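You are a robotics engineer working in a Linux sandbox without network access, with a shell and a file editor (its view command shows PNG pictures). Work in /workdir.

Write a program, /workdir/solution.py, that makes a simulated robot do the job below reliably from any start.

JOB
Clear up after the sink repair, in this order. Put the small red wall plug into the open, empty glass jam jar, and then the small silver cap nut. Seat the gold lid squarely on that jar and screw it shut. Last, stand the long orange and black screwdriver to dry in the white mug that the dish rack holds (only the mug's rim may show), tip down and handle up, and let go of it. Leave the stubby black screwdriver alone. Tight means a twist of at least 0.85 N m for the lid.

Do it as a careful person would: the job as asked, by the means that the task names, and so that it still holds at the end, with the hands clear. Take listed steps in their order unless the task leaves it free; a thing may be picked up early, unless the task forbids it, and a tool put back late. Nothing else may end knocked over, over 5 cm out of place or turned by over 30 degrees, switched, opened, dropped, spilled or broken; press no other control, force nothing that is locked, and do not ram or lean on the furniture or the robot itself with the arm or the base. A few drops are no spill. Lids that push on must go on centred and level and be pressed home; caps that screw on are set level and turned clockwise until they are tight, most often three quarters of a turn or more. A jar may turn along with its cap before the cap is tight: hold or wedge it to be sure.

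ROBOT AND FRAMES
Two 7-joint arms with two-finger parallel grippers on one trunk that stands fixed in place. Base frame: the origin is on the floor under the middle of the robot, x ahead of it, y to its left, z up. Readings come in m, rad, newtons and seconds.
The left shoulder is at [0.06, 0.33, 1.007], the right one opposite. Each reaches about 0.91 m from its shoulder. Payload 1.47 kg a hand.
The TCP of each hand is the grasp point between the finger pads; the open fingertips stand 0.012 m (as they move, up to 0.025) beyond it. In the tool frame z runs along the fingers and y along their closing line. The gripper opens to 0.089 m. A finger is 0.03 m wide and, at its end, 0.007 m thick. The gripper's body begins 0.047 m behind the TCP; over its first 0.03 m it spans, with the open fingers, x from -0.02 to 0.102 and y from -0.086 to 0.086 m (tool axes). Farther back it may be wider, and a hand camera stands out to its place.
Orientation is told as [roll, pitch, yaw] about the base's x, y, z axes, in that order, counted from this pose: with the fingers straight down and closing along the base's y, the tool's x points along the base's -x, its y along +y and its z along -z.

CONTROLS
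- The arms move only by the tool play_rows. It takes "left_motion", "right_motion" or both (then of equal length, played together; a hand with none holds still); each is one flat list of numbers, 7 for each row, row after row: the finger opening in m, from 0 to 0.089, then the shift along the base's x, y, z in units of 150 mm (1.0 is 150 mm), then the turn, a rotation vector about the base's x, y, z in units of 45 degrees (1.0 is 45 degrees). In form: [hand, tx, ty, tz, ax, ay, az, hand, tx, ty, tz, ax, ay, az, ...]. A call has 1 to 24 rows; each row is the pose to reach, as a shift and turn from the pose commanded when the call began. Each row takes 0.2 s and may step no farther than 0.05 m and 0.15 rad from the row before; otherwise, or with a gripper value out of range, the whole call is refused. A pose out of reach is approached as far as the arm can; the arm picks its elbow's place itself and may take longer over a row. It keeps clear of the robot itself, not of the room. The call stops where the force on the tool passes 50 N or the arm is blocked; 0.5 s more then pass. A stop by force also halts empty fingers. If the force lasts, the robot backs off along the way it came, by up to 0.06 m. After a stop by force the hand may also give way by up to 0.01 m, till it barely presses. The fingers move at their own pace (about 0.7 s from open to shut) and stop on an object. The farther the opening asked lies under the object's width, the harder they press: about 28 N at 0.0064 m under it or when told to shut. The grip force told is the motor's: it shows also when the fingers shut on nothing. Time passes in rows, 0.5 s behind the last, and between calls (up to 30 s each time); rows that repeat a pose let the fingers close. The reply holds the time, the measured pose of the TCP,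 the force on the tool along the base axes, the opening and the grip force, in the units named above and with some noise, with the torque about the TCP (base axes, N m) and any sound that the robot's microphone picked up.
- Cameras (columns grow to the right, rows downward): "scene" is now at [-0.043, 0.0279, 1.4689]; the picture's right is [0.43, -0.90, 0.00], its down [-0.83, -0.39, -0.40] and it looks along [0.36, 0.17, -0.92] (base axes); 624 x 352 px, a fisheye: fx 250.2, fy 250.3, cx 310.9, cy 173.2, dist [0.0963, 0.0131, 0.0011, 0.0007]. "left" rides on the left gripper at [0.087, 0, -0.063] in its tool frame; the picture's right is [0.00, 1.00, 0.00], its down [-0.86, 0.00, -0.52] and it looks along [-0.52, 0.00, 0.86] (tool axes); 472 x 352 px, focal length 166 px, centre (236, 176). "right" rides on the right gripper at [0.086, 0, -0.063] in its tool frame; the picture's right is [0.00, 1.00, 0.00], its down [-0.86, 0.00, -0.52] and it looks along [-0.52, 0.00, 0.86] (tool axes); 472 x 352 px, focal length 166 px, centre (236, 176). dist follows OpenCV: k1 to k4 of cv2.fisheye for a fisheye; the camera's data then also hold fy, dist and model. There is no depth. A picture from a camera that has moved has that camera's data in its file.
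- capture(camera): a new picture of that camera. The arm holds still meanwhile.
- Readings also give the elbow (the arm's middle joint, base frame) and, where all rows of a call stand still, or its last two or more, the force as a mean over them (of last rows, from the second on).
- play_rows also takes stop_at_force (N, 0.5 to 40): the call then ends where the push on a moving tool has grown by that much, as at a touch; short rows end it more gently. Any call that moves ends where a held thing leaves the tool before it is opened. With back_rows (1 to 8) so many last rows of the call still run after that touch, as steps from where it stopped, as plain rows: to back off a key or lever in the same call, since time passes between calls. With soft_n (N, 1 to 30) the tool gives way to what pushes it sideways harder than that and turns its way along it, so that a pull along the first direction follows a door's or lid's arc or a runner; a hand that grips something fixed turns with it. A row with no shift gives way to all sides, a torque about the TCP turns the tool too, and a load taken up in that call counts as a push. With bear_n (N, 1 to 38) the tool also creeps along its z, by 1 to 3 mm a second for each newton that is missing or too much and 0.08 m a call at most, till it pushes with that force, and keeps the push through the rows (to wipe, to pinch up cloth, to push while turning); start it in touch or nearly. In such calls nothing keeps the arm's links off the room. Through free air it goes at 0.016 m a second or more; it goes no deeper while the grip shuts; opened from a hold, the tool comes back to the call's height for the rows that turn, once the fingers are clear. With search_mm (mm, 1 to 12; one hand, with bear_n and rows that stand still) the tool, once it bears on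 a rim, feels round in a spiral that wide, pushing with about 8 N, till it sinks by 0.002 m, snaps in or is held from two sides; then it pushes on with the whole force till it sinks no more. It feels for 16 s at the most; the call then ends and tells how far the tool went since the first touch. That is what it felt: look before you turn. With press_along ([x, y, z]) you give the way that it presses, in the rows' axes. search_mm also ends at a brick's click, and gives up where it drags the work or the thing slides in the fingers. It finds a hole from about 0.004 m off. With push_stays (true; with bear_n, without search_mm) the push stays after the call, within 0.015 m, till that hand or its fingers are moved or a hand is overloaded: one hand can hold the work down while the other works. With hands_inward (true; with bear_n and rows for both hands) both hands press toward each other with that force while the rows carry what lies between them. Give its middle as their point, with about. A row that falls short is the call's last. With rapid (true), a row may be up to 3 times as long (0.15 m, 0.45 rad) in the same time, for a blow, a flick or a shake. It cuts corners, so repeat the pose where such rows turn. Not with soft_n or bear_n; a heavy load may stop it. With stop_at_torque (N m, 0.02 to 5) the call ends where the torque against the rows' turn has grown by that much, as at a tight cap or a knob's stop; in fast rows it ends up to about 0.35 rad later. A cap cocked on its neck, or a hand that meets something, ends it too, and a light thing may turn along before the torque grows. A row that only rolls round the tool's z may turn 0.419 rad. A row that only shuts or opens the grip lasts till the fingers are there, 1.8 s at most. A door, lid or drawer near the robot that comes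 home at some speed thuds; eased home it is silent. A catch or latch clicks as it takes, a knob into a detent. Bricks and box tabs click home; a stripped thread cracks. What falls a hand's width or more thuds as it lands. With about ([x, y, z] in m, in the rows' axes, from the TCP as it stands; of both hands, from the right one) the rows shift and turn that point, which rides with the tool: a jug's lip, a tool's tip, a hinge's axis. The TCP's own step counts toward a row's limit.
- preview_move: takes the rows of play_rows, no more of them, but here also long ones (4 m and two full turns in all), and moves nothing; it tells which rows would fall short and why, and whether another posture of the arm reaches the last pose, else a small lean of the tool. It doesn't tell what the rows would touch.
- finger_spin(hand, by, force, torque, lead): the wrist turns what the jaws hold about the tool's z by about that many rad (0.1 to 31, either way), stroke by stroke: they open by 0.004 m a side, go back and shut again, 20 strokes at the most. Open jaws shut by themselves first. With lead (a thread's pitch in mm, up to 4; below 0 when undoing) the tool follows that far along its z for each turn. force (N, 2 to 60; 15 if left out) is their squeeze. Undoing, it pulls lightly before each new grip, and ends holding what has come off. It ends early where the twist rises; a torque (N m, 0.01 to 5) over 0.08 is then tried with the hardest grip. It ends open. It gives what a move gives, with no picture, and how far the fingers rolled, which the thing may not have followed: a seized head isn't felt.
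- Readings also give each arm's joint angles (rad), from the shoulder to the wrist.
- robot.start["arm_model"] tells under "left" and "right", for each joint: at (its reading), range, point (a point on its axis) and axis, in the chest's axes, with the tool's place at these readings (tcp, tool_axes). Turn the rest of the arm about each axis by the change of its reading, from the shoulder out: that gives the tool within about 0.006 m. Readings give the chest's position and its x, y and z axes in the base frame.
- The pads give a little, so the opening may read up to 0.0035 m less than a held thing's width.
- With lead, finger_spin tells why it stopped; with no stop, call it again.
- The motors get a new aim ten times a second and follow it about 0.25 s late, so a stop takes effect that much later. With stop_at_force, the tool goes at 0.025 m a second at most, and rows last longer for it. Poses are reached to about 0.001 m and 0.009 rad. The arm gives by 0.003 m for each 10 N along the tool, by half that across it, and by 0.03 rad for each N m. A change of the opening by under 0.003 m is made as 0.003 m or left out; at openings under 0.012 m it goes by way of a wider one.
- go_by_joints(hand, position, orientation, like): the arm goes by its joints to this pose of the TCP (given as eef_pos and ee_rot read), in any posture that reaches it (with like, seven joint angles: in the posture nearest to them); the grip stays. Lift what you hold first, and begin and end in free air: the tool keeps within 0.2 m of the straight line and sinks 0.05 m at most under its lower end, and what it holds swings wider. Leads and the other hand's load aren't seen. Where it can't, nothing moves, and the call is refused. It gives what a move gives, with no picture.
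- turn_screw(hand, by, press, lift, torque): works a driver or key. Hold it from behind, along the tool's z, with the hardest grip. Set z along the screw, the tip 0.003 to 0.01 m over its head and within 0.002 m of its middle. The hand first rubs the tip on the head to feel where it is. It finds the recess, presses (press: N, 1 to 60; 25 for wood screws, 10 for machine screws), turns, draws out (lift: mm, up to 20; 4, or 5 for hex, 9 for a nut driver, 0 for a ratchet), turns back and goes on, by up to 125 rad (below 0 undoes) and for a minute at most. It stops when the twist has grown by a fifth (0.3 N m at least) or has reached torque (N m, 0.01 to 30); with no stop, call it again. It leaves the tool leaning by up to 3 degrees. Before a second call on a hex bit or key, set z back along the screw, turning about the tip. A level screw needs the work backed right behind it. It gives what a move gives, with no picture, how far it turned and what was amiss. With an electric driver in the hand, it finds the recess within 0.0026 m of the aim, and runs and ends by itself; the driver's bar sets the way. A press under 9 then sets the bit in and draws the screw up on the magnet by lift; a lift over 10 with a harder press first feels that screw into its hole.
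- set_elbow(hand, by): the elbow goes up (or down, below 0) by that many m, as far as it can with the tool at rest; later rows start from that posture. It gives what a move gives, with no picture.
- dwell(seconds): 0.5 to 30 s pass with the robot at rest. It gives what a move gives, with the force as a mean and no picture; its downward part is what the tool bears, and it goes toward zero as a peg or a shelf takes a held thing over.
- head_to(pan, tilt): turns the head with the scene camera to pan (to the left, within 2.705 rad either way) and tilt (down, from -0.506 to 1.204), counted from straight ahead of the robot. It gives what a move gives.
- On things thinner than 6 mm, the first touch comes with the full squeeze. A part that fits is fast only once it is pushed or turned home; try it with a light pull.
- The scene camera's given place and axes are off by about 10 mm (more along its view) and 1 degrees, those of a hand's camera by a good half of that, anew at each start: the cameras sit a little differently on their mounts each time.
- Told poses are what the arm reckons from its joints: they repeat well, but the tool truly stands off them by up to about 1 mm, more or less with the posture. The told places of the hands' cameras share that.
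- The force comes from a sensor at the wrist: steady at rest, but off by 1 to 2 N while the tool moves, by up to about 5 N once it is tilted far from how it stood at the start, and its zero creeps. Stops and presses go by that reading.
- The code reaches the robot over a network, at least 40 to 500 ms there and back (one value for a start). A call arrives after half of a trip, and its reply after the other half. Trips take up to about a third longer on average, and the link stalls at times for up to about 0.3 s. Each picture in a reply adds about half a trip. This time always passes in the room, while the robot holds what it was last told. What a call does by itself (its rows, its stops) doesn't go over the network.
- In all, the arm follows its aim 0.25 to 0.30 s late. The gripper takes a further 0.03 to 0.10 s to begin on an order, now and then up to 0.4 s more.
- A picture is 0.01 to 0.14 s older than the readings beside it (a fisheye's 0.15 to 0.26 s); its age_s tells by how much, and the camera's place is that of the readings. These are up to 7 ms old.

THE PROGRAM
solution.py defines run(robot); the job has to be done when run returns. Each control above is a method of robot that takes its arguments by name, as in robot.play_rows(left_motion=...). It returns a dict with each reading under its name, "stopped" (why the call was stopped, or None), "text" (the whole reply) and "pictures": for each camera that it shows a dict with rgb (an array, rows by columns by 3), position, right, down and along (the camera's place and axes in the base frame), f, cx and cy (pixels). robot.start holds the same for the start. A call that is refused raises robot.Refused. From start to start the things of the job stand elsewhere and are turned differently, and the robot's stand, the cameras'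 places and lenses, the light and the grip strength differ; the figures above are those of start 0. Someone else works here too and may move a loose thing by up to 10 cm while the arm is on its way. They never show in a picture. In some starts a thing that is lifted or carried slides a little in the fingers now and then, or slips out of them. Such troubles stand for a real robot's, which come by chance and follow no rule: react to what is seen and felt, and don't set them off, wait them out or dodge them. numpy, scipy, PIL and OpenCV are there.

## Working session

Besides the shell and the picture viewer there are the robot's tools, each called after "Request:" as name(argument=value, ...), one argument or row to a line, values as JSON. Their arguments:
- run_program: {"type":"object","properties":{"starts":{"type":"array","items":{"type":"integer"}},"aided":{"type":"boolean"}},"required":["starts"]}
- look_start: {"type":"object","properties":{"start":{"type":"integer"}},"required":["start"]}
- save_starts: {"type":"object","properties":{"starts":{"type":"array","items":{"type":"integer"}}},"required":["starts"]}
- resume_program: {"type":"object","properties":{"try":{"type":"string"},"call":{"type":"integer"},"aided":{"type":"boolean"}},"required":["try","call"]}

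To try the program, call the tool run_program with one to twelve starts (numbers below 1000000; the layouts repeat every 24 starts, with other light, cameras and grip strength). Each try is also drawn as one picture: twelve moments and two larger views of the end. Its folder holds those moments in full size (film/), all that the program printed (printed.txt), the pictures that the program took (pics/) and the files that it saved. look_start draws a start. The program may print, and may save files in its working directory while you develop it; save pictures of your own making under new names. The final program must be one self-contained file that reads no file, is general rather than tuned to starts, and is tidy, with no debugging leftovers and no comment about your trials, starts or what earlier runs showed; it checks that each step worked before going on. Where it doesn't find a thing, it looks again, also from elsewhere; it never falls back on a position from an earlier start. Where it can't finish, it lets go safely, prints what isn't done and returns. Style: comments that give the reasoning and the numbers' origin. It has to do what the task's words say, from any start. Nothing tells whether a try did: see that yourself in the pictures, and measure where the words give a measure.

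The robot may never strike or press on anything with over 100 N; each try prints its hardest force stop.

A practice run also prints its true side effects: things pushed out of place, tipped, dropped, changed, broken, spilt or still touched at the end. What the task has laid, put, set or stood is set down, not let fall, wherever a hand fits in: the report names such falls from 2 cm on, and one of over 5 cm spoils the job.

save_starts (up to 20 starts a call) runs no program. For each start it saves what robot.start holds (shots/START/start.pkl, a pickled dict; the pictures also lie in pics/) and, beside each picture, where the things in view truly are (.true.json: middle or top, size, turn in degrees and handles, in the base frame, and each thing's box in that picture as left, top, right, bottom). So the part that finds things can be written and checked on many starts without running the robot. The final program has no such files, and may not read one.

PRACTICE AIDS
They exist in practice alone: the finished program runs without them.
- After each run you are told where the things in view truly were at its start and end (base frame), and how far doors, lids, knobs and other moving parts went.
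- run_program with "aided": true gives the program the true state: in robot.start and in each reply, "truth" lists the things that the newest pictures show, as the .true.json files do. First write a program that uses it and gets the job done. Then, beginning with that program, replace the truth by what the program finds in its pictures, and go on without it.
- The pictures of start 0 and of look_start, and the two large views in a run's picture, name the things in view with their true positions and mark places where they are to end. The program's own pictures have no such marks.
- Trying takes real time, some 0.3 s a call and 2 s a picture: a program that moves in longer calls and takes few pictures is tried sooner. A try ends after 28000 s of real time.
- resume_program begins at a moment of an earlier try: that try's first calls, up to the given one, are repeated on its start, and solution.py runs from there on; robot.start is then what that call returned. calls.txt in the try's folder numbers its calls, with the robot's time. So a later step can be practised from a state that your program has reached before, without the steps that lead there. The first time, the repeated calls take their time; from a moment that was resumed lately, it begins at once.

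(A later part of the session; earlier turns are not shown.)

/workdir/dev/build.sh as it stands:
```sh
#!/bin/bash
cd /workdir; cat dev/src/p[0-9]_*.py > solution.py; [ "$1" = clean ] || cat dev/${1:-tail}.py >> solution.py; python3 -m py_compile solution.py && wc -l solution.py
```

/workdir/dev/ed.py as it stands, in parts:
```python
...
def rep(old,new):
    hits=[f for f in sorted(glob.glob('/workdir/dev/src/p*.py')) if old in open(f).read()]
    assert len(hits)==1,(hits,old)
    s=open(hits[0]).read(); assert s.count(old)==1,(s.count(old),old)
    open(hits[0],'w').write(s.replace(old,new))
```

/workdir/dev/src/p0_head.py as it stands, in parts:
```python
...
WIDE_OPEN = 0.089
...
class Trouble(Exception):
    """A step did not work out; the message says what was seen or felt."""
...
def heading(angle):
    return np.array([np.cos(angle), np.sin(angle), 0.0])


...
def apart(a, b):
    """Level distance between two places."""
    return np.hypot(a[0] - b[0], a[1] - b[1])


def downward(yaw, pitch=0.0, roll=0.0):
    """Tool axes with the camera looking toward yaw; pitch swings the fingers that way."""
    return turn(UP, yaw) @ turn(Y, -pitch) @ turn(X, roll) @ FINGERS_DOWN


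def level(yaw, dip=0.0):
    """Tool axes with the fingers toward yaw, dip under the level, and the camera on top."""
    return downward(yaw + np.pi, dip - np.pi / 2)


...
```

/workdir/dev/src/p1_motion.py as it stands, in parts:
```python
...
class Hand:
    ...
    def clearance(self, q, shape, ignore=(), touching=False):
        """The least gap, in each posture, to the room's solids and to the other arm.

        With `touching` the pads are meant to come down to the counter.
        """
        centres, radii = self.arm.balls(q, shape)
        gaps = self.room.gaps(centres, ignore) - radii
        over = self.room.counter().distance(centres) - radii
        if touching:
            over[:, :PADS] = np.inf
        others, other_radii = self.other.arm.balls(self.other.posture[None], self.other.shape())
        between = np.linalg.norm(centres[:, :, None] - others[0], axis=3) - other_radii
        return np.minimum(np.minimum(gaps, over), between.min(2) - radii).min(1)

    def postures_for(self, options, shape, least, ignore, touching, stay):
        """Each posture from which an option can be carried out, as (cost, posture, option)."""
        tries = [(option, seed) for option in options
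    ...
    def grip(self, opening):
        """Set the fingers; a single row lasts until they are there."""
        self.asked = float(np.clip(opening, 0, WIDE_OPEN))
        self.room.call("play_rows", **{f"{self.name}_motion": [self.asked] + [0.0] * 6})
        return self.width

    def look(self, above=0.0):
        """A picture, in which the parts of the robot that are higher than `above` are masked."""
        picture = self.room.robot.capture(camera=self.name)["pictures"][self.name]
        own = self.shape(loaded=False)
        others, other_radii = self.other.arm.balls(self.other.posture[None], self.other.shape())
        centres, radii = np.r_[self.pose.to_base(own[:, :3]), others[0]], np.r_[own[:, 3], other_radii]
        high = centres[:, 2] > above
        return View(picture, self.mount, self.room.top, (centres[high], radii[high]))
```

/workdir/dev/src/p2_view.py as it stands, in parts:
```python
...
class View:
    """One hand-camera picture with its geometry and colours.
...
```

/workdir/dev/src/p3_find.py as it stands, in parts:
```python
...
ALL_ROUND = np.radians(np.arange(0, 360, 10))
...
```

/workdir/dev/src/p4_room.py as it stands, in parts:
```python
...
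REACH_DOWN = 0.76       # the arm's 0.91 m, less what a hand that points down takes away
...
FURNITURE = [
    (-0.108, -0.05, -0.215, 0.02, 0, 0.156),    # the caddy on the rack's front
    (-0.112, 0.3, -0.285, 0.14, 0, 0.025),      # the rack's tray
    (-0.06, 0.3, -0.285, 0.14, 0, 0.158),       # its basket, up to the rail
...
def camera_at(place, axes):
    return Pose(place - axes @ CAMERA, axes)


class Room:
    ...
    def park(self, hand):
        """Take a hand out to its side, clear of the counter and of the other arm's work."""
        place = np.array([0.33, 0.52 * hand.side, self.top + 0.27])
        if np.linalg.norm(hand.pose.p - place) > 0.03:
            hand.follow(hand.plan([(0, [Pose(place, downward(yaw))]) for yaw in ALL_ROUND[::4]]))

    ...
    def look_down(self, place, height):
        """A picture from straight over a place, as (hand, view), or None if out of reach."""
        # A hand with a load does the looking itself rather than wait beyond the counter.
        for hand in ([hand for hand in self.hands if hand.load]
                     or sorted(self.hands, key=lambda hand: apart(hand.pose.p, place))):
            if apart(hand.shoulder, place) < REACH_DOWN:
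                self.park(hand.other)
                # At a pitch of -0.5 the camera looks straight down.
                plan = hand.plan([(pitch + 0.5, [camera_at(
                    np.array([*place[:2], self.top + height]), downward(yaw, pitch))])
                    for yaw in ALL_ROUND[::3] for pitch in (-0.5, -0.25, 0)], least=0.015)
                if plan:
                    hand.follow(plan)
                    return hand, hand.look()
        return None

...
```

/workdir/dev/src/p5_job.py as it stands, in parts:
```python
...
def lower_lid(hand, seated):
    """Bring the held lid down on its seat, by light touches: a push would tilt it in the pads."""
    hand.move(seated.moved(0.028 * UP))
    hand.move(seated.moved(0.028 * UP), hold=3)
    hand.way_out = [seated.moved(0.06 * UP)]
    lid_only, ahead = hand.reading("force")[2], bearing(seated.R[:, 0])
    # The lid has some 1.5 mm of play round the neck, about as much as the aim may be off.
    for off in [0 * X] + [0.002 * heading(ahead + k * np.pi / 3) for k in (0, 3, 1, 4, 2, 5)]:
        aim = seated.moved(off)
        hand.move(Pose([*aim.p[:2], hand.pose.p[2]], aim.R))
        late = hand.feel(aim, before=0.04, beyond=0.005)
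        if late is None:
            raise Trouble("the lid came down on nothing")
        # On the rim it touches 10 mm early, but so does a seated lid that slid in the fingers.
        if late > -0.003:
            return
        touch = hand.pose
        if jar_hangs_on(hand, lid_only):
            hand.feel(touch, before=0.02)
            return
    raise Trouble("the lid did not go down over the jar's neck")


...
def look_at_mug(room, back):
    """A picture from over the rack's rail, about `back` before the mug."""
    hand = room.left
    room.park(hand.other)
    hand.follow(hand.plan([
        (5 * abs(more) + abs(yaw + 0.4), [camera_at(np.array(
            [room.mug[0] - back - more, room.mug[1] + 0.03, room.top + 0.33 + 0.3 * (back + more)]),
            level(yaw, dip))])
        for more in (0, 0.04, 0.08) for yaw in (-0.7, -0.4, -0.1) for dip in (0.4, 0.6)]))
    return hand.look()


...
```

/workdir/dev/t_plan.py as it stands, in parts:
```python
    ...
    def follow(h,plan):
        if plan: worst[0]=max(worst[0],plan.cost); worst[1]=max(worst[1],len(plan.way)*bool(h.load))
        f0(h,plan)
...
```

```bash
cd /workdir && cat dev/src/p2_view.py dev/src/p3_find.py
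```

```text
# ---------------------------------------------------------------- pictures

def ramp(values, none, full):
    """0 at `none`, 1 at `full` and beyond, straight in between."""
    return np.clip((values - none) / (full - none), 0, 1)


def blur(image, sigma):
    return cv2.GaussianBlur(np.float32(image), (0, 0), sigma)


def grid(x0, x1, y0, y1, z, cell):
    """The points of a level grid; rows run along x and columns along y."""
    x, y = np.meshgrid(np.arange(x0, x1, cell), np.arange(y0, y1, cell), indexing="ij")
    return np.stack([x, y, np.full_like(x, z)], -1)


class View:
    """One hand-camera picture with its geometry and colours.

    Colours are logs of channel ratios, taken relative to the counter's wood in the same
    picture. That cancels each camera's own brightness and colour cast.
    """

    def __init__(self, picture, mount, top, robot_balls):
        axes = np.transpose([picture["right"], picture["down"], picture["along"]])
        self.told = Pose(picture["position"], Rotation.from_matrix(axes).as_matrix())
        self.f = picture["f"]
        self.centre = np.array([picture["cx"], picture["cy"]]) - 0.5
        self.remount(mount)
        logs = np.log(np.float32(picture["rgb"]) + 8)    # + 8 tames the grain in the dark
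        pixels = np.stack(np.indices(logs.shape[:2])[::-1], -1)
        self.open = np.float32(~self.hidden(pixels, *robot_balls))
        red, yellow = logs[..., 0] - logs[..., 1], logs[..., 1] - logs[..., 2]
        light = logs.mean(2)
        # Wood is brownish under any cast, and fills most of the counter's front strip.
        x, y, _ = np.moveaxis(self.on_plane(pixels, top), -1, 0)
        wood = ((self.open > 0) & (red > 0.1) & (red < 0.6) & (yellow > 0) & (yellow < 0.7)
                & (x > 0.3) & (x < 0.8) & (np.abs(y) < 0.6))
        usual = (0.24, 0.25, np.median(light) + 0.4)    # for a picture with no wood in it
        red, yellow, light = (c - (np.median(c[wood]) if wood.sum() > 2000 else u)
                              for c, u in zip((red, yellow, light), usual))
        self.light = light
        self.wood = self.open * (ramp(np.abs(red), 0.2, 0.12) * ramp(light, -1.3, -0.9)
                                 * ramp(np.abs(yellow), 0.3, 0.2))
        # As (red, yellow): the plug is (0.66, -0.12), the orange handle (0.26, 0.12),
        # gold (-0.02, 0.63) and anything grey (-0.2, -0.3). Each map is 0 on wood.
        self.colours = {name: np.float32(self.open * image) for name, image in {
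            "red": ramp(np.minimum(red, red - yellow), 0.1, 0.55),
            "orange": ramp(np.minimum(red, red + yellow), 0.05, 0.25) * ramp(red - yellow, 0.6, 0.4),
            "gold": ramp(yellow - 1.1 * red, 0.1, 0.5),
            "gilt": ramp(yellow - 1.1 * red, 0.0, 0.3),
            "grey": ramp(-red - yellow, 0.0, 0.5),
            "steel": ramp(-red - yellow, 0.0, 0.5) * ramp(light, -1.3, -0.7),
            "black": ramp(-red - yellow, 0.05, 0.35) * ramp(light, -0.1, -0.45),
            "white": ramp(logs.min(2), 3.0, 5.5) * ramp(np.ptp(logs, axis=2), 0.55, 0.3),
            "open": 1.0}.items()}
        self.colours["other"] = np.float32(1 - self.wood)

    def remount(self, mount):
        """Correct the told pose by a shift and a rotation vector in the camera's axes."""
        self.pose = Pose(self.told.to_base(mount[:3]), self.told.R @ turn(mount[3:6], 1))

    def rays(self, pixels):
        flat = (pixels - self.centre) / self.f
        return np.concatenate([flat, np.ones_like(flat[..., :1])], -1) @ self.pose.R.T

    def on_plane(self, pixels, z):
        rays = self.rays(pixels)
        return self.pose.p + rays * (z - self.pose.p[2]) / np.minimum(rays[..., 2:], -1e-3)

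    def project(self, points):
        local = self.pose.to_local(points)
        return self.centre + self.f * local[..., :2] / np.maximum(local[..., 2:], 1e-4)

    def hidden(self, pixels, centres, radii):
        """Which pixels show the robot itself (worked out for every second pixel)."""
        rays = self.rays(pixels[::2, ::2])
        rays /= np.linalg.norm(rays, axis=-1, keepdims=True)
        toward = centres - self.pose.p
        far = np.linalg.norm(toward, axis=1)
        seen = far > radii + 0.012      # leaves out the camera's own box
        limit = np.sqrt(far[seen] ** 2 - (radii[seen] + 0.003) ** 2)
        hit = np.uint8((np.float32(rays) @ np.float32(toward[seen].T) > limit).any(-1))
        hit = cv2.morphologyEx(hit, cv2.MORPH_CLOSE, np.ones((9, 9)))
        return cv2.resize(hit, pixels.shape[1::-1]) > 0

    def at(self, image, points):
        """An image's values where the points (rows by columns by 3) show; 0 outside it."""
        pixels = np.float32(np.clip(self.project(points), -9, 9999))
        return cv2.remap(np.float32(image), pixels[..., 0], pixels[..., 1], cv2.INTER_LINEAR)

    def covers(self, points):
        """Which points are in plain view. Beyond 55 degrees from straight down, things smear."""
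        offsets = points - self.pose.p
        return ((np.hypot(offsets[..., 0], offsets[..., 1]) < -1.45 * offsets[..., 2])
                & (self.at(self.open, points) > 0.5))


def matched_patches(first, second, usable, search):
    """Pairs of (row, column) at which two level maps show the same 21-cell patch of grain."""
    edge = 11 + search
    mask = np.zeros_like(usable)
    mask[edge:-edge, edge:-edge] = usable[edge:-edge, edge:-edge]
    corners = cv2.goodFeaturesToTrack(first, 60, 0.01, 10, mask=mask, blockSize=15)
    for col, row in ([] if corners is None else corners[:, 0].astype(int)):
        fit = cv2.matchTemplate(second[row - edge + 1:row + edge, col - edge + 1:col + edge],
                                first[row - 10:row + 11, col - 10:col + 11], cv2.TM_CCOEFF_NORMED)
        i, j = np.unravel_index(fit.argmax(), fit.shape)
        if fit[i, j] < 0.72 or min(i, j) == 0 or max(i, j) == 2 * search:
            continue
        # A paraboloid through the peak gives fractions of a cell. Straight grain has a
        # flat peak along the grain, and tells nothing.
        n = fit[i - 1:i + 2, j - 1:j + 2]
        slope = np.array([n[2, 1] - n[0, 1], n[1, 2] - n[1, 0]]) / 2
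        mixed = (n[0, 2] + n[2, 0] - n[0, 0] - n[2, 2]) / 4
        bend = np.array([[2 * n[1, 1] - n[0, 1] - n[2, 1], mixed],
                         [mixed, 2 * n[1, 1] - n[1, 0] - n[1, 2]]])
        if np.linalg.eigvalsh(bend)[0] > 0.01:
            yield (row, col), (row + i - search, col + j - search) + np.linalg.solve(bend, slope)


def calibrate(views, top):
    """A camera's mounting error and the counter's height, from views of the wood grain.

    With both right, all views agree on where each patch of grain lies. Returns them
    with the number of patches that agree to a millimetre.
    """
    cell, guess, agreeing = 0.00125, np.r_[np.zeros(6), top], 0
    # The told pose may be 10 mm and a degree off, so the first search is wide.
    for search in (20, 6, 3):
        points = grid(0.28, 0.78, -0.55, 0.4, guess[6], cell)
        maps, usable, pairs = [], [], []
        for view in views:
            view.remount(guess)
            grain = view.at(view.light, points)
            maps.append(blur(grain, 1) - blur(grain, 5))
            wood = cv2.morphologyEx(view.wood, cv2.MORPH_CLOSE, np.ones((3, 3)))
            usable.append(cv2.erode(np.uint8(view.at(wood, points) > 0.3), np.ones((25, 25))))
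        for a, b in itertools.combinations(range(len(views)), 2):
            found = list(matched_patches(maps[a], maps[b], usable[a] & usable[b], search))
            if found:
                places = points[0, 0] + np.pad(np.array(found) * cell, ((0, 0), (0, 0), (0, 1)))
                pairs.append([(views[k], views[k].project(places[:, side]))
                              for side, k in enumerate((a, b))])
        if not pairs:
            break

        def misses(x):
            for view in views:
                view.remount(x)
            return 1000 * np.concatenate([(a.on_plane(pa, x[6]) - b.on_plane(pb, x[6]))[:, :2]
                                          for (a, pa), (b, pb) in pairs]).ravel()

        guess = least_squares(misses, guess, loss="cauchy" if agreeing else "soft_l1",
                              f_scale=0.7, x_scale=0.01).x
        agreeing = int((np.hypot(*misses(guess).reshape(-1, 2).T) < 1).sum())
    return guess[:6], guess[6], agreeing


# ---------------------------------------------------------------- finding things

def strip(x0, x1, *ys, rod=0.0):
    """Points every 3 mm along lines from x0 to x1, draped over a rod of that radius."""
    xs = np.linspace(x0, x1, int(round(abs(x1 - x0) / 0.003)) + 1)
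    return np.array([(x, y, np.sqrt(max(rod ** 2 - y ** 2, 0))) for x in xs for y in ys])


def arcs(count, *radii):
    """Circles of points, cut into `count` sectors."""
    angles = np.linspace(0, 2 * np.pi, 48, endpoint=False).reshape(count, -1) + 0.06
    return [np.array([r * heading(a) for a in sector for r in radii]) for sector in angles]


class Stencil:
    """How a thing looks: patches that have more of some colour than the places beside them.

    A cue is (colour, usual contrast, the patch's points, sets of points beside it). All
    contrasts must show, so the edge of something bigger does not pass for the thing.
    """

    def __init__(self, height, yaws, least, *cues):
        self.height, self.yaws, self.least, self.cues = height, yaws, least, cues
        self.points = np.concatenate([points for cue in cues for points in cue[2:]])
        self.reach = np.linalg.norm(self.points, axis=1).max()

    def score(self, mean):
        """From 0 to 1, given a function for the mean of a colour over some points."""
        contrasts = []
        for colour, usual, patch, *besides in self.cues:
            inner = mean(colour, patch)
            contrasts += [np.tanh(np.maximum(inner - mean(colour, beside), 1e-3) / usual)
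                          for beside in besides]
        # The harmonic mean, as that is ruled by the weakest contrast.
        shown = ramp(mean("open", self.points), 0.5, 0.9)
        return shown / np.mean(1 / np.array(contrasts), 0)

    def scores(self, view, places, axes):
        """The score for the thing at each of these places, with these axes."""
        if len(self.yaws) > 1:      # a rod: its stencil rolls round to face the camera
            side = unit(np.cross(view.pose.p - places, axes[..., 0]))
            axes = np.stack([axes[..., 0], side, np.cross(axes[..., 0], side)], -1)
        return self.score(lambda colour, points: view.at(
            view.colours[colour], places[:, None] + points @ axes.transpose(0, 2, 1)).mean(1))

    def search(self, view, points, allowed):
        """The best level pose (x, y, yaw) on a grid of points."""
        cell = points[1, 0, 0] - points[0, 0, 0]
        half = int(self.reach / cell) + 1
        edges = [cell * (np.arange(2 * half + 2) - half - 0.5)] * 2
        maps = {colour: view.at(view.colours[colour], points)
                for colour in {"open", *(cue[0] for cue in self.cues)}}
        best = (-1.0,)
        for yaw in self.yaws:
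            def mean(colour, own):
                kernel = np.histogramdd((own @ turn(UP, yaw).T)[:, :2], edges)[0] / len(own)
                return cv2.filter2D(maps[colour], -1, kernel, borderType=cv2.BORDER_CONSTANT)

            scores = self.score(mean) * allowed
            at = np.unravel_index(scores.argmax(), scores.shape)
            best = max(best, (scores[at], *points[at][:2], yaw))
        return np.array(best[1:])

    def refine(self, view, posed, guess, spans):
        """Climb to the best numbers near `guess`; `posed` turns them into places and axes."""
        offsets = np.array(list(itertools.product(
            *[np.linspace(-span, span, 5) if span else [0] for span in spans])))
        for zoom in (1, 1, 0.6, 0.4, 0.25):
            tried = guess + zoom * offsets
            scores = self.scores(view, *posed(tried))
            # The mean of the near-best is the middle of a flat top.
            weights = np.exp((scores - scores.max()) / (0.02 * zoom ** 2))
            guess = weights @ tried / weights.sum()
        return guess, float(self.scores(view, *posed(guess[None]))[0])

    def find(self, view, points, allowed=1.0):
        """The likeliest place for the thing, lying level at the grid's height."""
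        z = points[0, 0, 2]

        def posed(values):
            return np.c_[values[:, :2], np.full(len(values), z)], turn(values[:, 2:], UP)

        # The search is flat, so it is off by more the higher the stencil is draped.
        span = 0.003 + 0.25 * self.points[:, 2].max()
        (x, y, yaw), score = self.refine(view, posed, self.search(view, points, allowed),
                                         (span, span, 0.1 if len(self.yaws) > 1 else 0))
        return Sight(np.array([x, y, z]), yaw, score)

    def near(self, view, top, place, within):
        """The thing's sight no farther than `within` from a place, or None."""
        (x, y), reach = place[:2], within + self.reach
        points = grid(x - reach, x + reach, y - reach, y + reach, top + self.height, 0.002)
        sight = self.find(view, points, apart(points.T, place).T < within)
        return sight if sight.score > self.least else None


Sight = namedtuple("Sight", "p yaw score")
ALL_ROUND = np.radians(np.arange(0, 360, 10))

# Sizes as measured on the things themselves. Heights count from the counter.
JAR_HEIGHT, LID_HEIGHT, LID_SEAT = 0.098, 0.015, 0.088     # the lid's foot sinks to its seat
MUG_HEIGHT, MUG_FLOOR = 0.121, 0.033
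DRIVER_TIP = 0.158      # from the middle of the black grip, which is the driver's origin

# Each thing as rods along its own x: (from, to, radius, height).
SHAPES = {
    "driver": [(-0.027, 0.042, 0.017, 0.032), (0.060, 0.156, 0.004, 0.020)],
    "stubby": [(-0.010, 0.010, 0.019, 0.034), (0.030, 0.064, 0.004, 0.021)],
    "jar": [(0, 0, 0.038, LID_SEAT + LID_HEIGHT)],
    "lid": [(0, 0, 0.0325, LID_HEIGHT)],
    "plug": [(-0.015, 0.015, 0.005, 0.010)],
    "nut": [(0, 0, 0.010, 0.016)],
}

STENCILS = {
    # Along x: orange cap, black grip, orange collar, steel shaft.
    "driver": Stencil(
        0.015, ALL_ROUND, 0.58,
        ("black", 0.7, strip(-0.027, 0.027, -0.01, 0, 0.01, rod=0.015),
         strip(-0.024, 0.024, 0.019, 0.024), strip(-0.024, 0.024, -0.019, -0.024),
         strip(0.031, 0.040, -0.005, 0.005, rod=0.012)),
        ("orange", 0.6, strip(0.031, 0.055, -0.007, 0, 0.007, rod=0.011),
         strip(0.033, 0.054, -0.018, 0.018), strip(0.066, 0.075, -0.008, 0.008)),
        ("orange", 0.5, strip(-0.037, -0.031, -0.008, 0, 0.008, rod=0.015),
         strip(-0.027, -0.021, -0.008, 0, 0.008, rod=0.016)),
        ("other", 0.3, strip(0.070, 0.150, -0.001, 0.001), strip(0.070, 0.150, -0.008, 0.008))),
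    "stubby": Stencil(
        0.016, ALL_ROUND[::2], 0.6,
        ("black", 0.7, strip(-0.018, 0.018, -0.01, 0, 0.01), *arcs(3, 0.034, 0.040)),
        ("other", 0.8, strip(-0.018, 0.018, -0.01, 0, 0.01), *arcs(8, 0.042, 0.048)),
        ("other", 0.4, strip(0.036, 0.06, -0.001, 0.001), strip(0.042, 0.06, -0.012, 0.012))),
    # The glass hardly shows, but the thin gilt collar round its neck does.
    "jar": Stencil(0.0816, [0.0], 0.4, *[("gilt", 0.5, *sector) for sector in zip(
        arcs(3, 0.030, 0.0315), arcs(3, 0.024, 0.026), arcs(3, 0.036, 0.038))]),
    # The lid's shaded side counts less than its top, so its outline centres 3/4 of the way up.
    "lid": Stencil(0.0115, [0.0], 0.55, (
        "gold", 0.8, arcs(1, 0.012, 0.024, 0.029, 0.031)[0], *arcs(6, 0.034, 0.036, 0.042))),
    "plug": Stencil(0.004, ALL_ROUND[:18], 0.6, (
        "red", 0.7, strip(-0.018, 0.018, -0.002, 0.002), strip(-0.018, 0.018, 0.008, 0.011),
        strip(-0.018, 0.018, -0.008, -0.011), strip(0.023, 0.029, 0), strip(-0.023, -0.029, 0))),
    # Bare wood all round tells the nut from a screwdriver's shaft or a bowl's rim.
    "nut": Stencil(0.006, [0.0], 0.52,
                   ("steel", 0.8, arcs(1, 0.003, 0.006, 0.008)[0], *arcs(2, 0.014, 0.018)),
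                   ("other", 0.8, arcs(1, 0.003, 0.006, 0.008)[0], *arcs(12, 0.017, 0.021))),
    # The rack's rail may hide the near third of the rim, so only the far sectors count.
    "mug": Stencil(MUG_HEIGHT, [0.0], 0.8, *[("white", 0.3, *sector) for sector in zip(
        arcs(8, 0.037, 0.0395), arcs(8, 0.043, 0.046)) if sector[0][:, 0].max() > 0.001]),
}


LID_ON_JAR = Stencil(LID_SEAT + STENCILS["lid"].height, [0.0], 0.55, *STENCILS["lid"].cues)

# In the jar things lean on each other and on the glass, so only a spot of colour is asked for.
IN_JAR = {
    "plug": Stencil(0.008, [0.0], 0.5,
                    ("red", 0.5, *arcs(1, 0.001, 0.003), *arcs(1, 0.010, 0.014))),
    "nut": Stencil(0.010, [0.0], 0.62,
                   ("steel", 0.5, *arcs(1, 0.002, 0.005, 0.007), *arcs(3, 0.012, 0.015))),
}

# Of a driver in the mug, the rack lets only the handle's end show: its cap, with the black
# grip under it and no more orange round it.
HANDLE_END = Stencil(0.0, ALL_ROUND, 0.85, (
    "orange", 0.5, strip(-0.039, -0.030, -0.009, 0, 0.009, rod=0.014),
    strip(-0.018, -0.009, -0.008, 0, 0.008, rod=0.016), strip(-0.039, -0.030, 0.021, 0.025),
    strip(-0.039, -0.030, -0.021, -0.025), strip(-0.062, -0.056, -0.008, 0, 0.008)))
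```

```bash
cd /workdir && cat dev/tail.py dev/ed.py dev/sum.sh dev/t_cover.py dev/st.py dev/mkres.py dev/stubs.py; ls runs | tail -20
```

```text
# ======== development logging only
import pickle, time as _time
np.set_printoptions(precision=3, suppress=True, linewidth=200)
_LOG=[]; _CALLS=[]; _STATE={}; _TRUE={}; _N={'plug':'wall plug','nut':'cap nut','lid':'lid','jar':'empty jam jar','driver':'cross screwdriver','stubby':'stubby screwdriver'}
_calls=[0]; _rooms=[]
_look0,_call0,_run0,_init0=Hand.look,Room.call,run,Room.__init__
def _snap(s):
    return dict(top=s.top,mug=s.mug,things={k:tuple(t) for k,t in s.things.items()},loose=set(s.loose),closed=s.stencils['jar'] is LID_ON_JAR,dropped=dict(s.dropped),
        hands={h.name:(h.mount,h.asked,h.load and (h.load.name,h.load.pose.p,h.load.pose.R,h.load.width)) for h in (s.left,s.right)},
        start={k:s.robot.start[k] for k in('arm_model','chest position','chest axes')})
def _restore(robot,st,n):
    robot.start.update(st['start']); s=Room(robot); s.top,s.mug,s.loose,s.surveyed=st['top'],st['mug'],st['loose'],True
    s.things={k:Sight(*t) for k,t in st['things'].items()}; _calls[0]=n; s.dropped=st.get('dropped',{})
    if st.get('closed'): s.stencils['jar']=LID_ON_JAR
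    for h in (s.left,s.right):
        h.mount,h.asked,l=st['hands'][h.name]; h.load=l and Load(l[0],Pose(l[1],l[2]),l[3])
    return s
def _init(s,robot):
    _init0(s,robot); _rooms.append(s)
    cap=robot.capture
    class W:
        def __getattr__(w,k): return getattr(robot,k)
        def capture(w,camera):
            r=cap(camera=camera); _calls[0]+=1; s._cap=r; return r
    s.robot=W()
def _look(s,*a):
    import sys
    v=_look0(s,*a); r=s.room._cap; tag=sys._getframe(1).f_code.co_name
    if tag=='look_down': tag=sys._getframe(2).f_code.co_name
    _LOG.append((tag,s.name,r['pictures'][s.name],r.get('truth'),s.pose.p,s.pose.R,s.width,s.mount,s.room.top,_calls[0],s.load and (s.load.name,s.load.pose.p,s.load.pose.R),s.room.mug,{k:tuple(t) for k,t in s.room.things.items()}))
    for t in r.get('truth') or []:
        n=t['name']
        if n not in _N.values(): continue
        o=_TRUE.get(n); c=np.array(t['centre'])
        if s.load and n==_N[s.load.name]:
            own=s.load.pose.to_base(0.058*X if s.load.name=='driver' else 0*X)
            print(f'#{_calls[0]} held {n[-6:]}',((s.pose.to_local(c)-own)*1000).round(0),'tilt',t['tilt'],'w',s.width)
        elif o is not None and (np.linalg.norm(c-o['centre'])>0.004 or (n not in('wall plug','cap nut') and (abs((t['yaw']-o['yaw']+180)%360-180)>2 or abs(t['tilt']-o['tilt'])>1))):
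            print(f'#{_calls[0]} true {n[-6:]}',o['centre'],'->',t['centre'],'yaw',t['yaw'],'tilt',t['tilt'])
        _TRUE[n]=t
    return v
def _call(s,c,**k):
    try: st=_call0(s,c,**k)
    except Trouble:
        print(f'   #{_calls[0]} refused',{a:np.round(b,3).tolist() if a!='hand' else b for a,b in k.items() if 'motion' not in a},'from',s.reply.get(k.get('hand','left')+'_joint angles')); raise
    _calls[0]+=1
    _CALLS.append((_calls[0],c,k,{a:b for a,b in s.reply.items() if a not in('pictures','truth')})); _STATE[_calls[0]]=_snap(s)
    if c=='go_by_joints':
        d=np.abs(np.array(s.reply[k['hand']+'_joint angles'])-k['like']).max()
        if d>0.15: print(f'   #{_calls[0]} posture off {d:.2f}',np.array(k['like']))
    ex=[l for l in s.reply['text'].split('\n') if not l.startswith(('left_','right_','chest','head pan','time','left joints','right joints','stopped'))]
    if (st and 'stop_at_force' not in k) or ex: print(f'   #{_calls[0]} {c}',st,ex)
    return st
Hand.look,Room.call,Room.__init__=_look,_call,_init
_feel0,_near0,_print0=Hand.feel,Stencil.near,print
def _feel(s,*a,**k):
    import sys
    r=_feel0(s,*a,**k); _print0(f'  ~{sys._getframe(1).f_code.co_name}',None if r is None else round(r*1000,1),end=''); return r
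Hand.feel=_feel
def print(*a,**k):
    _print0(*(a if str(a[0]).lstrip().startswith('#') else (f'\n@{_calls[0]}',)+a),**k)
_twist0=twist_lid
def twist_lid(hand,*a):
    n=len(_CALLS); r=_twist0(hand,*a); z=0; o=[]
    for c in _CALLS[n:]:
        m=c[3][hand.name+'_moment'][2]
        if 'bear_n' in c[2]: o.append(f'{m-z:.2f}'.lstrip('0'))
        elif c[3][hand.name+'_finger_force']<5:
            z=m
            if o and o[-1]!='|': o.append('|')
    print('grip',hand.other.reading('finger_force'),*o); return r
def run(robot):
    import sys,traceback
    out=sys.stdout; sys.stdout=open('out.txt','w')
    try: _run0(robot)
    except Exception: traceback.print_exc(file=sys.stdout); print('CRASH',file=out)
    finally:
        print('cpu',round(_time.process_time())); sys.stdout.close(); sys.stdout=out
        pickle.dump(_LOG,open('log.pkl','wb')); pickle.dump(_CALLS,open('calls.pkl','wb')); pickle.dump(_STATE,open('state.pkl','wb'))
import glob
def rep(old,new):
    hits=[f for f in sorted(glob.glob('/workdir/dev/src/p*.py')) if old in open(f).read()]
    assert len(hits)==1,(hits,old)
    s=open(hits[0]).read(); assert s.count(old)==1,(s.count(old),old)
    open(hits[0],'w').write(s.replace(old,new))
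#!/bin/bash
# only the unusual lines of each run in a batch
cd /workdir; for d in runs/$1_start*; do echo "== ${d##*start}: $(grep -o '~[a-z_]* [-0-9.N]*' $d/out.txt | sed 's/~\(...\)[a-z_]* /\1/' | tr '\n' ' ')"; sed 's/  ~[a-z_]* [-0-9.None]*//g' $d/out.txt | grep -v -e '^ *$' -e 'cpu' -e "#[0-9]* held" -e "posture off 0\.[0-2]" -e 'true l plug.*0.938\] yaw' -e 'true ap nut.*0.942\] yaw' -e 'true lid.*1.02[45]\] yaw.*tilt 0$' -e 'was tightened' -e 'All steps' -e 'held thing left' | cut -c1-${2:-200}; done
"""where can a thing not be taken?  t_cover.py name count seed"""
import sys; sys.path.insert(0,'/workdir/dev')
from t_plan import *
name,count,seed=sys.argv[1],int(sys.argv[2]),int(sys.argv[3]); rng=np.random.default_rng(seed); res=[]
class Found(Exception): pass
while len(res)<count:
    n=int(rng.integers(24)); S,R,room=setup(n)
    for k in {'plug':[],'nut':['plug'],'lid':['plug','nut'],'driver':['plug','nut','lid']}[name]: room.things.pop(k)
    for h in room.hands: room.park(h)
    old=room.things.pop(name); x,y,_=room.mug
    for _ in range(10):
        while True:
            a=rng.uniform(0,2*np.pi); p=old.p+np.sqrt(rng.random())*0.14*S.heading(a); yaw=rng.uniform(0,2*np.pi)
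            th=S.Pose(p,S.turn(S.UP,yaw)); ok=True
            for a0,a1,r,_h in S.SHAPES[name]:
                o=th.to_base(S.strip(a0,a1,0)); ok&=room.gaps(o).min()>r-0.003
            if ok and p[0]>x+S.FRONT_EDGE+0.02 and p[1]<y+S.SINK_EDGE: break
        room.things[name]=S.Sight(p,yaw,0.9)
        def follow(h,plan):
            if plan: raise Found(plan.cost)
        f0=S.Hand.follow; S.Hand.follow=follow; cost=None
        try:
            if hasattr(S,'take_anyhow'): S.take_anyhow(room,room.hands,name)
            else:
                for h in sorted(room.hands,key=lambda h:S.apart(h.shoulder,p)): S.take(room,h,name,S.LEANS[name])
        except Found as f: cost=f.args[0]
        except S.Trouble as t: pass
        S.Hand.follow=f0; room.things.pop(name,None)
        res.append((n,p[0]-x,p[1]-y,yaw,cost))
        if cost is None:
            near=min(room.things,key=lambda k:min(s.distance(p) for s in room.solids_of(k)))
            print(n,'rel mug %.3f %.3f'%(p[0]-x,p[1]-y),'abs %.2f %.2f'%tuple(p[:2]),'yaw %d'%np.degrees(yaw),'furn %.3f'%min(s.distance(p) for s in room.furniture()),near,'%.3f'%min(s.distance(p) for s in room.solids_of(near)),'bearing %d'%np.degrees(S.bearing(room.things[near].p-p)),flush=True)
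print(name,'fails',sum(r[4] is None for r in res),'of',len(res))
"""restore a logged state offline with the kinematic robot"""
import sys; sys.path.insert(0,'/workdir/dev')
from load import *
from fake import Fake
def state(run,n,verbose=False):
    S=lib(sorted(f[:-3] for f in os.listdir('/workdir/dev/src') if f.endswith('.py')))
    ST=pickle.load(open(f'/workdir/runs/{run}/state.pkl','rb')); k=max(k for k in ST if k<=n); st=ST[k]
    C={c[0]:c[3] for c in pickle.load(open(f'/workdir/runs/{run}/calls.pkl','rb'))}
    R=Fake(S,0,verbose); R.start.update(st['start']); R.start.update(C[k]); R.cur=dict(R.start)
    chest=S.Pose(R.start['chest position'],np.transpose(R.start['chest axes'])); R.arm={h:S.Arm(R.start['arm_model'][h],chest) for h in('left','right')}
    s=S.Room(R); s.top,s.mug,s.loose,s.surveyed=st['top'],st['mug'],st['loose'],True
    s.things={k:S.Sight(*t) for k,t in st['things'].items()}
    for h in (s.left,s.right):
        h.mount,h.asked,l=st['hands'][h.name]; h.load=l and S.Load(l[0],S.Pose(l[1],l[2]),l[3])
    return S,R,s
"""mkres.py RUN CALL script.py : solution = parts + tail + saved state + script (defines go(room))"""
import sys,pickle,base64,os
run,n,script=sys.argv[1],int(sys.argv[2]),sys.argv[3]
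ST=pickle.load(open(f'/workdir/runs/{run}/state.pkl','rb')); st=ST[max(k for k in ST if k<=n)]
os.system('/workdir/dev/build.sh >/dev/null')
with open('/workdir/solution.py','a') as f:
    f.write(open(script).read())
    f.write(f"\nimport base64\ndef _run0(robot):\n    go(_restore(robot,pickle.loads(base64.b64decode({base64.b64encode(pickle.dumps(st))!r})),{n}))\n")
S.Hand.look=lambda s,*a:None
S.Room.notice=lambda s,v,w=None:True
S.Stencil.near=lambda s,v,top,place,within:S.Sight(np.r_[place[:2],top+s.height],0,1)
S.jar_round_fingers=lambda *a:True
S.driver_stands=lambda *a:True
def feel(s,goal,*a,**k): s.line(goal); return 0.0
S.Hand.feel=feel
pr=R.play_rows
def play(**kw):
    r=pr(**kw)
    for h in(room.left,room.right):
        if h.name+'_motion' in kw:
            p=np.array(r[h.name+'_eef_pos']); w=r[h.name+'_grip_width']
            if h.load: w=max(w,h.load.width)
            for k,t in room.things.items():
                if S.apart(p,t.p)<0.02 and p[2]<(0.975 if k!='jar' else 1.0): w=max(w,S.GRASPS[k].closed if k in S.GRASPS else 0.074)
            if h.load is None and h.asked==0 and abs(p[2]-1.04)<0.004 and S.apart(p,room.things['jar'].p)<0.01:
                w=0.064; r[h.name+'_moment']=[0,0,r[h.name+'_moment'][2]+0.15]
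            elif h.asked>0: r[h.name+'_moment']=[0,0,0]
            r[h.name+'_grip_width']=w
    return r
R.play_rows=play; R.dwell=lambda **k:R.cur
021_start0
021_start20
022_start10
022_start13
022_start15
022_start18
022_start2
022_start21
022_start4
022_start5
023_start21
024_start0
025_start25
025_start27
025_start30
025_start31
025_start32
025_start33
025_start35
025_start36
```

```bash
cd /workdir && cp -r dev/src dev/src_025 && cat > /tmp/e1.py <<'EOF'
import sys; sys.path.insert(0,'/workdir/dev')
from ed import rep
rep('''    (-0.108, -0.05, -0.215, 0.02, 0, 0.156),    # the caddy on the rack's front
    (-0.112, 0.3, -0.285, 0.14, 0, 0.025),      # the rack's tray''',
'''    (-0.107, -0.05, -0.215, 0.02, 0, 0.156),    # the caddy on the rack's front
    (-0.072, 0.3, -0.285, 0.14, 0, 0.025),      # the rack's tray''')
rep('''    # The lid has some 1.5 mm of play round the neck, about as much as the aim may be off.
    for off in [0 * X] + [0.002 * heading(ahead + k * np.pi / 3) for k in (0, 3, 1, 4, 2, 5)]:
''','''    # The lid has about 1 mm of play round the neck, and the aim may be off by twice that.
    rings = [radius * heading(ahead + (k + shift) * np.pi / 3)
             for radius, shift in ((0.0011, 0), (0.002, 0.5)) for k in (0, 3, 1, 4, 2, 5)]
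    for off in [0 * X] + rings:
''')
rep('''        between = np.linalg.norm(centres[:, :, None] - others[0], axis=3) - other_radii
''','''        between = np.linalg.norm(centres[:, :, None] - others[0], axis=3) - other_radii
        # go_by_joints wants some 45 mm between the links of the two arms.
        links = len(self.arm.ball_radii)
        between[:, -links:, -links:] -= 0.04
''')
rep('''        return View(picture, self.mount, self.room.top, (centres[high], radii[high]))
''','''        return View(picture, self.mount, self.room.top, (centres[high], radii[high]))

    def look_from(self, options):
        """A picture from the best of these poses, or None. Empty fingers open, to hide less."""
        self.room.park(self.other)
        plan = self.plan(options, None if self.load else WIDE_OPEN, 0.015)
        if plan is None:
            return None
        self.follow(plan)
        if not self.load and self.asked < WIDE_OPEN:
            self.grip(WIDE_OPEN)
        return self.look()
''')
rep('''            if apart(hand.shoulder, place) < REACH_DOWN:
                self.park(hand.other)
                # At a pitch of -0.5 the camera looks straight down.
                plan = hand.plan([(pitch + 0.5, [camera_at(
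                    np.array([*place[:2], self.top + height]), downward(yaw, pitch))])
                    for yaw in ALL_ROUND[::3] for pitch in (-0.5, -0.25, 0)], least=0.015)
                if plan:
                    hand.follow(plan)
                    return hand, hand.look()
''','''            # At a pitch of -0.5 the camera looks straight down.
            view = apart(hand.shoulder, place) < REACH_DOWN and hand.look_from([
                (pitch + 0.5, [camera_at([*place[:2], self.top + height], downward(yaw, pitch))])
                for yaw in ALL_ROUND[::3] for pitch in (-0.5, -0.25, 0)])
            if view:
                return hand, view
''')
rep('''    hand = room.left
    room.park(hand.other)
    hand.follow(hand.plan([
        (5 * abs(more) + abs(yaw + 0.4), [camera_at(np.array(
            [room.mug[0] - back - more, room.mug[1] + 0.03, room.top + 0.33 + 0.3 * (back + more)]),
            level(yaw, dip))])
        for more in (0, 0.04, 0.08) for yaw in (-0.7, -0.4, -0.1) for dip in (0.4, 0.6)]))
    return hand.look()
''','''    x, y, _ = room.mug
    view = room.left.look_from([
        (5 * (far - back) + abs(yaw + 0.4),
         [camera_at([x - far, y + 0.03, room.top + 0.33 + 0.3 * far], level(yaw, dip))])
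        for far in back + np.array([0, 0.04, 0.08])
        for yaw in (-0.7, -0.4, -0.1) for dip in (0.4, 0.6)])
    if view is None:
        raise Trouble("the left hand has no room to look at the mug")
    return view
''')
EOF
python3 /tmp/e1.py && dev/build.sh && cat dev/t_plan.py dev/fake.py dev/load.py dev/planall.sh; ls dev shots | head -100
```

```text
1702 solution.py
"""offline: whole job with a kinematic robot and perfect sight.  t_plan.py layouts [-v]"""
import sys,os,json,time,io,contextlib; sys.path.insert(0,'/workdir/dev')
from load import *
from fake import Fake
NAMES={'plug':'wall plug','nut':'cap nut','lid':'lid','jar':'empty jam jar','driver':'cross screwdriver','stubby':'stubby screwdriver'}
def layouts():
    out={}
    for n in range(24):
        T={}
        for m in (n,n+24,n+48):
            for f in glob.glob(f'/workdir/shots/{m}/pics/*.true.json'):
                for t in json.load(open(f))['things']: T[t['name']]=t
        for k,ref in (('lid',(0.47,0.01)),('stubby screwdriver',(0.44,-0.26)),('dip bowl',(0.655,-0.255)),('dish rack',(0.782,0.127)),(None,None)):
            if k in T: off=np.array(T[k]['centre'][:2])-ref; break
        else: off=np.array([0.1,-0.1])
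        d={k:(T[v]['centre'][:2],T[v]['yaw']) for k,v in NAMES.items() if v in T}
        d.setdefault('lid',(list(off+[0.47,0.01]),0)); d.setdefault('stubby',(list(off+[0.44,-0.26]),0)); d.setdefault('nut',(list(off+[0.55,-0.06]),0))
        d['mug']=list(off+[0.735,0.2]); out[n]=d
    return out
if not os.path.exists('/workdir/dev/layouts2.pkl'): pickle.dump(layouts(),open('/workdir/dev/layouts2.pkl','wb'))
LAY=pickle.load(open('/workdir/dev/layouts2.pkl','rb'))
def setup(n,verbose=False,jitter=None):
    S=lib(sorted(f[:-3] for f in os.listdir('/workdir/dev/src') if f.endswith('.py')))
    R=Fake(S,n,verbose); room=S.Room(R); d=LAY[n]; room.mug=np.r_[d['mug'],1.051]; room.surveyed=True
    for k in NAMES:
        yaw=np.radians(d[k][1]+(90 if k=='plug' else 0)); p=np.r_[d[k][0],0.93+S.STENCILS[k].height]-S.heading(yaw)*{'driver':0.058,'stubby':0.0185}.get(k,0)
        room.things[k]=S.Sight(p,yaw,0.9)
    exec(open('/workdir/dev/stubs.py').read(),dict(S=S,R=R,room=room,np=np))
    return S,R,room
def job(n,verbose=False,prep=None):
    S,R,room=setup(n,verbose); out=[]; t=time.process_time()
    if prep: prep(S,room)
    room.park(room.left)
    f0=S.Hand.follow; worst=[0,0]
    def follow(h,plan):
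        if plan: worst[0]=max(worst[0],plan.cost); worst[1]=max(worst[1],len(plan.way)*bool(h.load))
        f0(h,plan)
    S.Hand.follow=follow; ld=S.lay_down
    def lay(*a,**k): out.append('LAY'); return ld(*a,**k)
    S.lay_down=lay
    for what,step in (('plug',lambda:S.put_in_jar(room,'plug')),('nut',lambda:S.put_in_jar(room,'nut')),('seat',lambda:S.seat_lid(room)),('screw',lambda:S.screw_lid(room)),('driver',lambda:S.stand_driver(room))):
        worst[:]=0,0
        try:
            with contextlib.redirect_stdout(sys.stdout if verbose else io.StringIO()): step()
            out.append(f'{what} {worst[0]:.1f}'+'+'*(worst[1]-1))
        except S.Trouble as e:
            import traceback; fr=[f for f in traceback.extract_tb(e.__traceback__) if 'p5' in f.filename or 'p6' in f.filename][-1]
            out.append(f'{what} FAIL({fr.name}:{fr.lineno} {str(e)[:32]})')
            for h in(room.left,room.right): h.load=None; h.way_out=[]; R.set(h.name,R.start[h.name+'_joint angles'])
            room.reply=R.cur; room.things.pop(what,None)
    print(n,np.round(LAY[n]['mug'],2),' | '.join(out),f'calls {R.n} cpu {time.process_time()-t:.0f}',flush=True)
if __name__=='__main__':
    for n in (range(24) if sys.argv[1]=='all' else range(int(sys.argv[1][1]),24,2) if sys.argv[1][0]=='h' else map(int,sys.argv[1].split(','))): job(n,'-v' in sys.argv)
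"""kinematic stand-in for the robot, to check planning offline"""
import pickle,sys,numpy as np,copy,json,glob
from scipy.spatial.transform import Rotation as Rot
class Fake:
    class Refused(Exception): pass
    def __init__(s,S,n,verbose=True):
        s.S=S; s.start=pickle.load(open(f'/workdir/shots/{n}/start.pkl','rb')); s.cur=dict(s.start); s.v=verbose; s.n=0
        chest=S.Pose(s.start['chest position'],np.transpose(s.start['chest axes']))
        s.arm={h:S.Arm(s.start['arm_model'][h],chest) for h in('left','right')}
    def set(s,h,q):
        P=s.arm[h].pose_at(np.array(q)); s.cur=dict(s.cur); s.cur[h+'_joint angles']=list(q); s.cur[h+'_eef_pos']=list(P.p)
        s.cur[h+'_ee_rot']=list(Rot.from_matrix(P.R@s.S.FINGERS_DOWN).as_euler('xyz')); s.cur['stopped']=None; s.cur['text']=''; s.n+=1
    def go_by_joints(s,hand,position,orientation,like):
        s.set(hand,like)
        if s.v: print('go',hand,np.round(position,3),np.round(like,2))
        return s.cur
    def play_rows(s,**kw):
        for h in('left','right'):
            if h+'_motion' in kw:
                rows=np.reshape(kw[h+'_motion'],(-1,7)); q=np.array(s.cur[h+'_joint angles']); P=s.arm[h].pose_at(q)
                for r in rows:
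                    G=s.S.Pose(P.p+r[1:4]*0.15,Rot.from_rotvec(r[4:]*np.pi/4).as_matrix()@P.R)
                    q=s.arm[h].solve([G],[q],8)[0][0]
                s.set(h,q); s.cur[h+'_grip_width']=rows[-1,0]
        return s.cur
    def capture(s,camera): return {'pictures':{camera:None},'truth':[{'name':'mug','centre':[0.737,0.214,1.0]}]}
if __name__=='__main__':
    sys.path.insert(0,'/workdir'); import solution as S,os
    os.chdir('/tmp'); S.run(Fake(S,int(sys.argv[1])))
import sys,pickle,glob,numpy as np,cv2,types,os
sys.path.insert(0,'/workdir/dev'); from mont import mont
np.set_printoptions(precision=3,suppress=True,linewidth=200)
def lib(parts=('p0_head','p1_motion','p2_view','p3_find')):
    S=types.ModuleType('S')
    for p in parts:
        f=f'/workdir/dev/src/{p}.py'
        if os.path.exists(f): exec(compile(open(f).read(),f,'exec'),S.__dict__)
    return S
S=lib()
def view(l,mount=np.zeros(6),top=0.93):
    b=S.hand_balls(l[6]); P=S.Pose(l[4],l[5])
    v=S.View(l[2],mount,top,(P.to_base(b[:,:3]),b[:,3])); v.rgb=l[2]['rgb']; v.tag=l[0]; v.hand=l[1]; v.truth={t['name']:t for t in (l[3] or [])}
    return v
def survey(d):
    L=pickle.load(open(d+'/log.pkl','rb')); C=pickle.load(open(d+'/cal.pkl','rb'))
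    V=[view(l,C[l[1]][0]) for l in L]; T={}
    for v in V: T.update(v.truth)
    return V,T
SUR=sorted(d[:-8] for d in glob.glob('/workdir/runs/01[01]_start*/log.pkl'))
#!/bin/bash
cd /workdir; export OMP_NUM_THREADS=1 OPENBLAS_NUM_THREADS=1
python3 dev/t_plan.py h0 > /tmp/a.txt 2>&1 & python3 dev/t_plan.py h1 > /tmp/b.txt 2>&1; wait; cat /tmp/a.txt /tmp/b.txt | sort -n
dev:
build.sh
cal0.py
calls.py
ed.py
fake.py
kin.py
lay.py
layouts.pkl
layouts2.pkl
lib0.py
lib1.py
load.py
mkres.py
mont.py
ortho.py
pics.py
planall.sh
src
src_025
src_old1
st.py
stubs.py
sum.sh
t_cal.py
t_col.py
t_col2.py
t_cover.py
t_det.py
t_false.py
t_find.py
t_held.py
t_in.py
t_jar.py
t_plan.py
t_route.py
t_stand.py
tail.py
twist.py
x1.py
x2.py
x_survey.py

shots:
0
1
10
11
12
13
14
15
16
17
18
19
2
20
21
22
23
24
25
26
27
3
4
48
49
5
6
7
8
9
```

```bash
cd /workdir && nproc && sed 's/  ~[a-z_]* [-0-9.None]*//g' runs/025_start30/out.txt | grep -v '^ *$' | tail -32 | cut -c1-200; cat runs/025_start30/printed.txt | tail -5; ls runs/025_start30
```

```text
2
#70 true ap nut [0.444, -0.218, 1.003] -> [0.445, -0.216, 0.942] yaw 177.0 tilt 0
#81 held lid [-1.  0.  4.] tilt 0 w 0.0644
#90 true lid [0.443, -0.157, 1.086] -> [0.444, -0.218, 1.025] yaw -30.0 tilt 0
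@142 grip 27.7 .03 .06 | .06 .05 | .25 .38 .49 .63 .72 .82 | .42 .67 .88 .59 .47 .69 1.00 |
   #149 posture off 0.18 [ 0.929 -0.01   0.247  1.918 -1.375  1.36   2.125]
@151 The lid was tightened with 1.00 N m.
#155 true l plug [0.461, -0.227, 0.938] -> [0.453, -0.229, 0.938] yaw -29.0 tilt 30
#155 true am jar [0.444, -0.217, 0.979] -> [0.439, -0.216, 0.979] yaw -86.0 tilt 0
#155 true ap nut [0.445, -0.216, 0.942] -> [0.44, -0.215, 0.942] yaw 167.0 tilt 0
#155 true lid [0.444, -0.217, 1.025] -> [0.439, -0.216, 1.024] yaw -144.0 tilt 0
   #156 posture off 0.16 [ 0.618  0.07  -0.071  1.496 -0.112  1.439 -0.261]
   #168 play_rows stopped in row 4 (left hand): the held thing left the tool; the commanded pose is now the measured one []
@168 Trying to stand the screwdriver in the mug: the driver slipped out of the fingers.
#170 true driver [0.452, 0.105, 0.945] -> [0.488, 0.048, 0.941] yaw -57.0 tilt 115
   #187 play_rows stopped in row 4 (left hand): the held thing left the tool; the commanded pose is now the measured one ['heard: thud']
@187 Trying to stand the screwdriver in the mug: the driver slipped out of the fingers.
   #188 posture off 0.69 [ 0.374  0.109 -0.133  1.743  0.844  0.523 -1.031]
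   #188 go_by_joints stopped (left hand): the held thing left the tool; the commanded pose is now the measured one []
@188 Trying to stand the screwdriver in the mug: the left arm was stopped: stopped (left hand): the held thing left the tool; the commanded pose is now the measured one.
#190 true driver [0.488, 0.048, 0.941] -> [0.601, 0.083, 0.945] yaw -112.0 tilt 65
@201 Trying to stand the screwdriver in the mug: there is no room to take the driver by its handle.
@206 Trying to stand the screwdriver in the mug: there is no room to take the driver by its handle.
   #208 posture off 0.15 [ 0.279  0.111 -0.033  1.742  0.826  0.517 -1.022]
@211 Trying to stand the screwdriver in the mug: there is no room to take the driver by its handle.
@216 Trying to stand the screwdriver in the mug: there is no room to take the driver by its handle.
@219 Trying to stand the screwdriver in the mug: there is no room to take the driver by its handle.
@222 Trying to stand the screwdriver in the mug: there is no room to take the driver by its handle.
@227 Trying to stand the screwdriver in the mug: there is no room to take the driver by its handle.
@231 Trying to stand the screwdriver in the mug: there is no room to take the driver by its handle.
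@239 Trying to stand the screwdriver in the mug: there is no room to take the driver by its handle.
@239 Not done: stand the screwdriver in the mug.
@239 cpu 79
calls.pkl
calls.txt
film
film.png
log.pkl
out.txt
pics
printed.txt
solution.py
state.pkl
```

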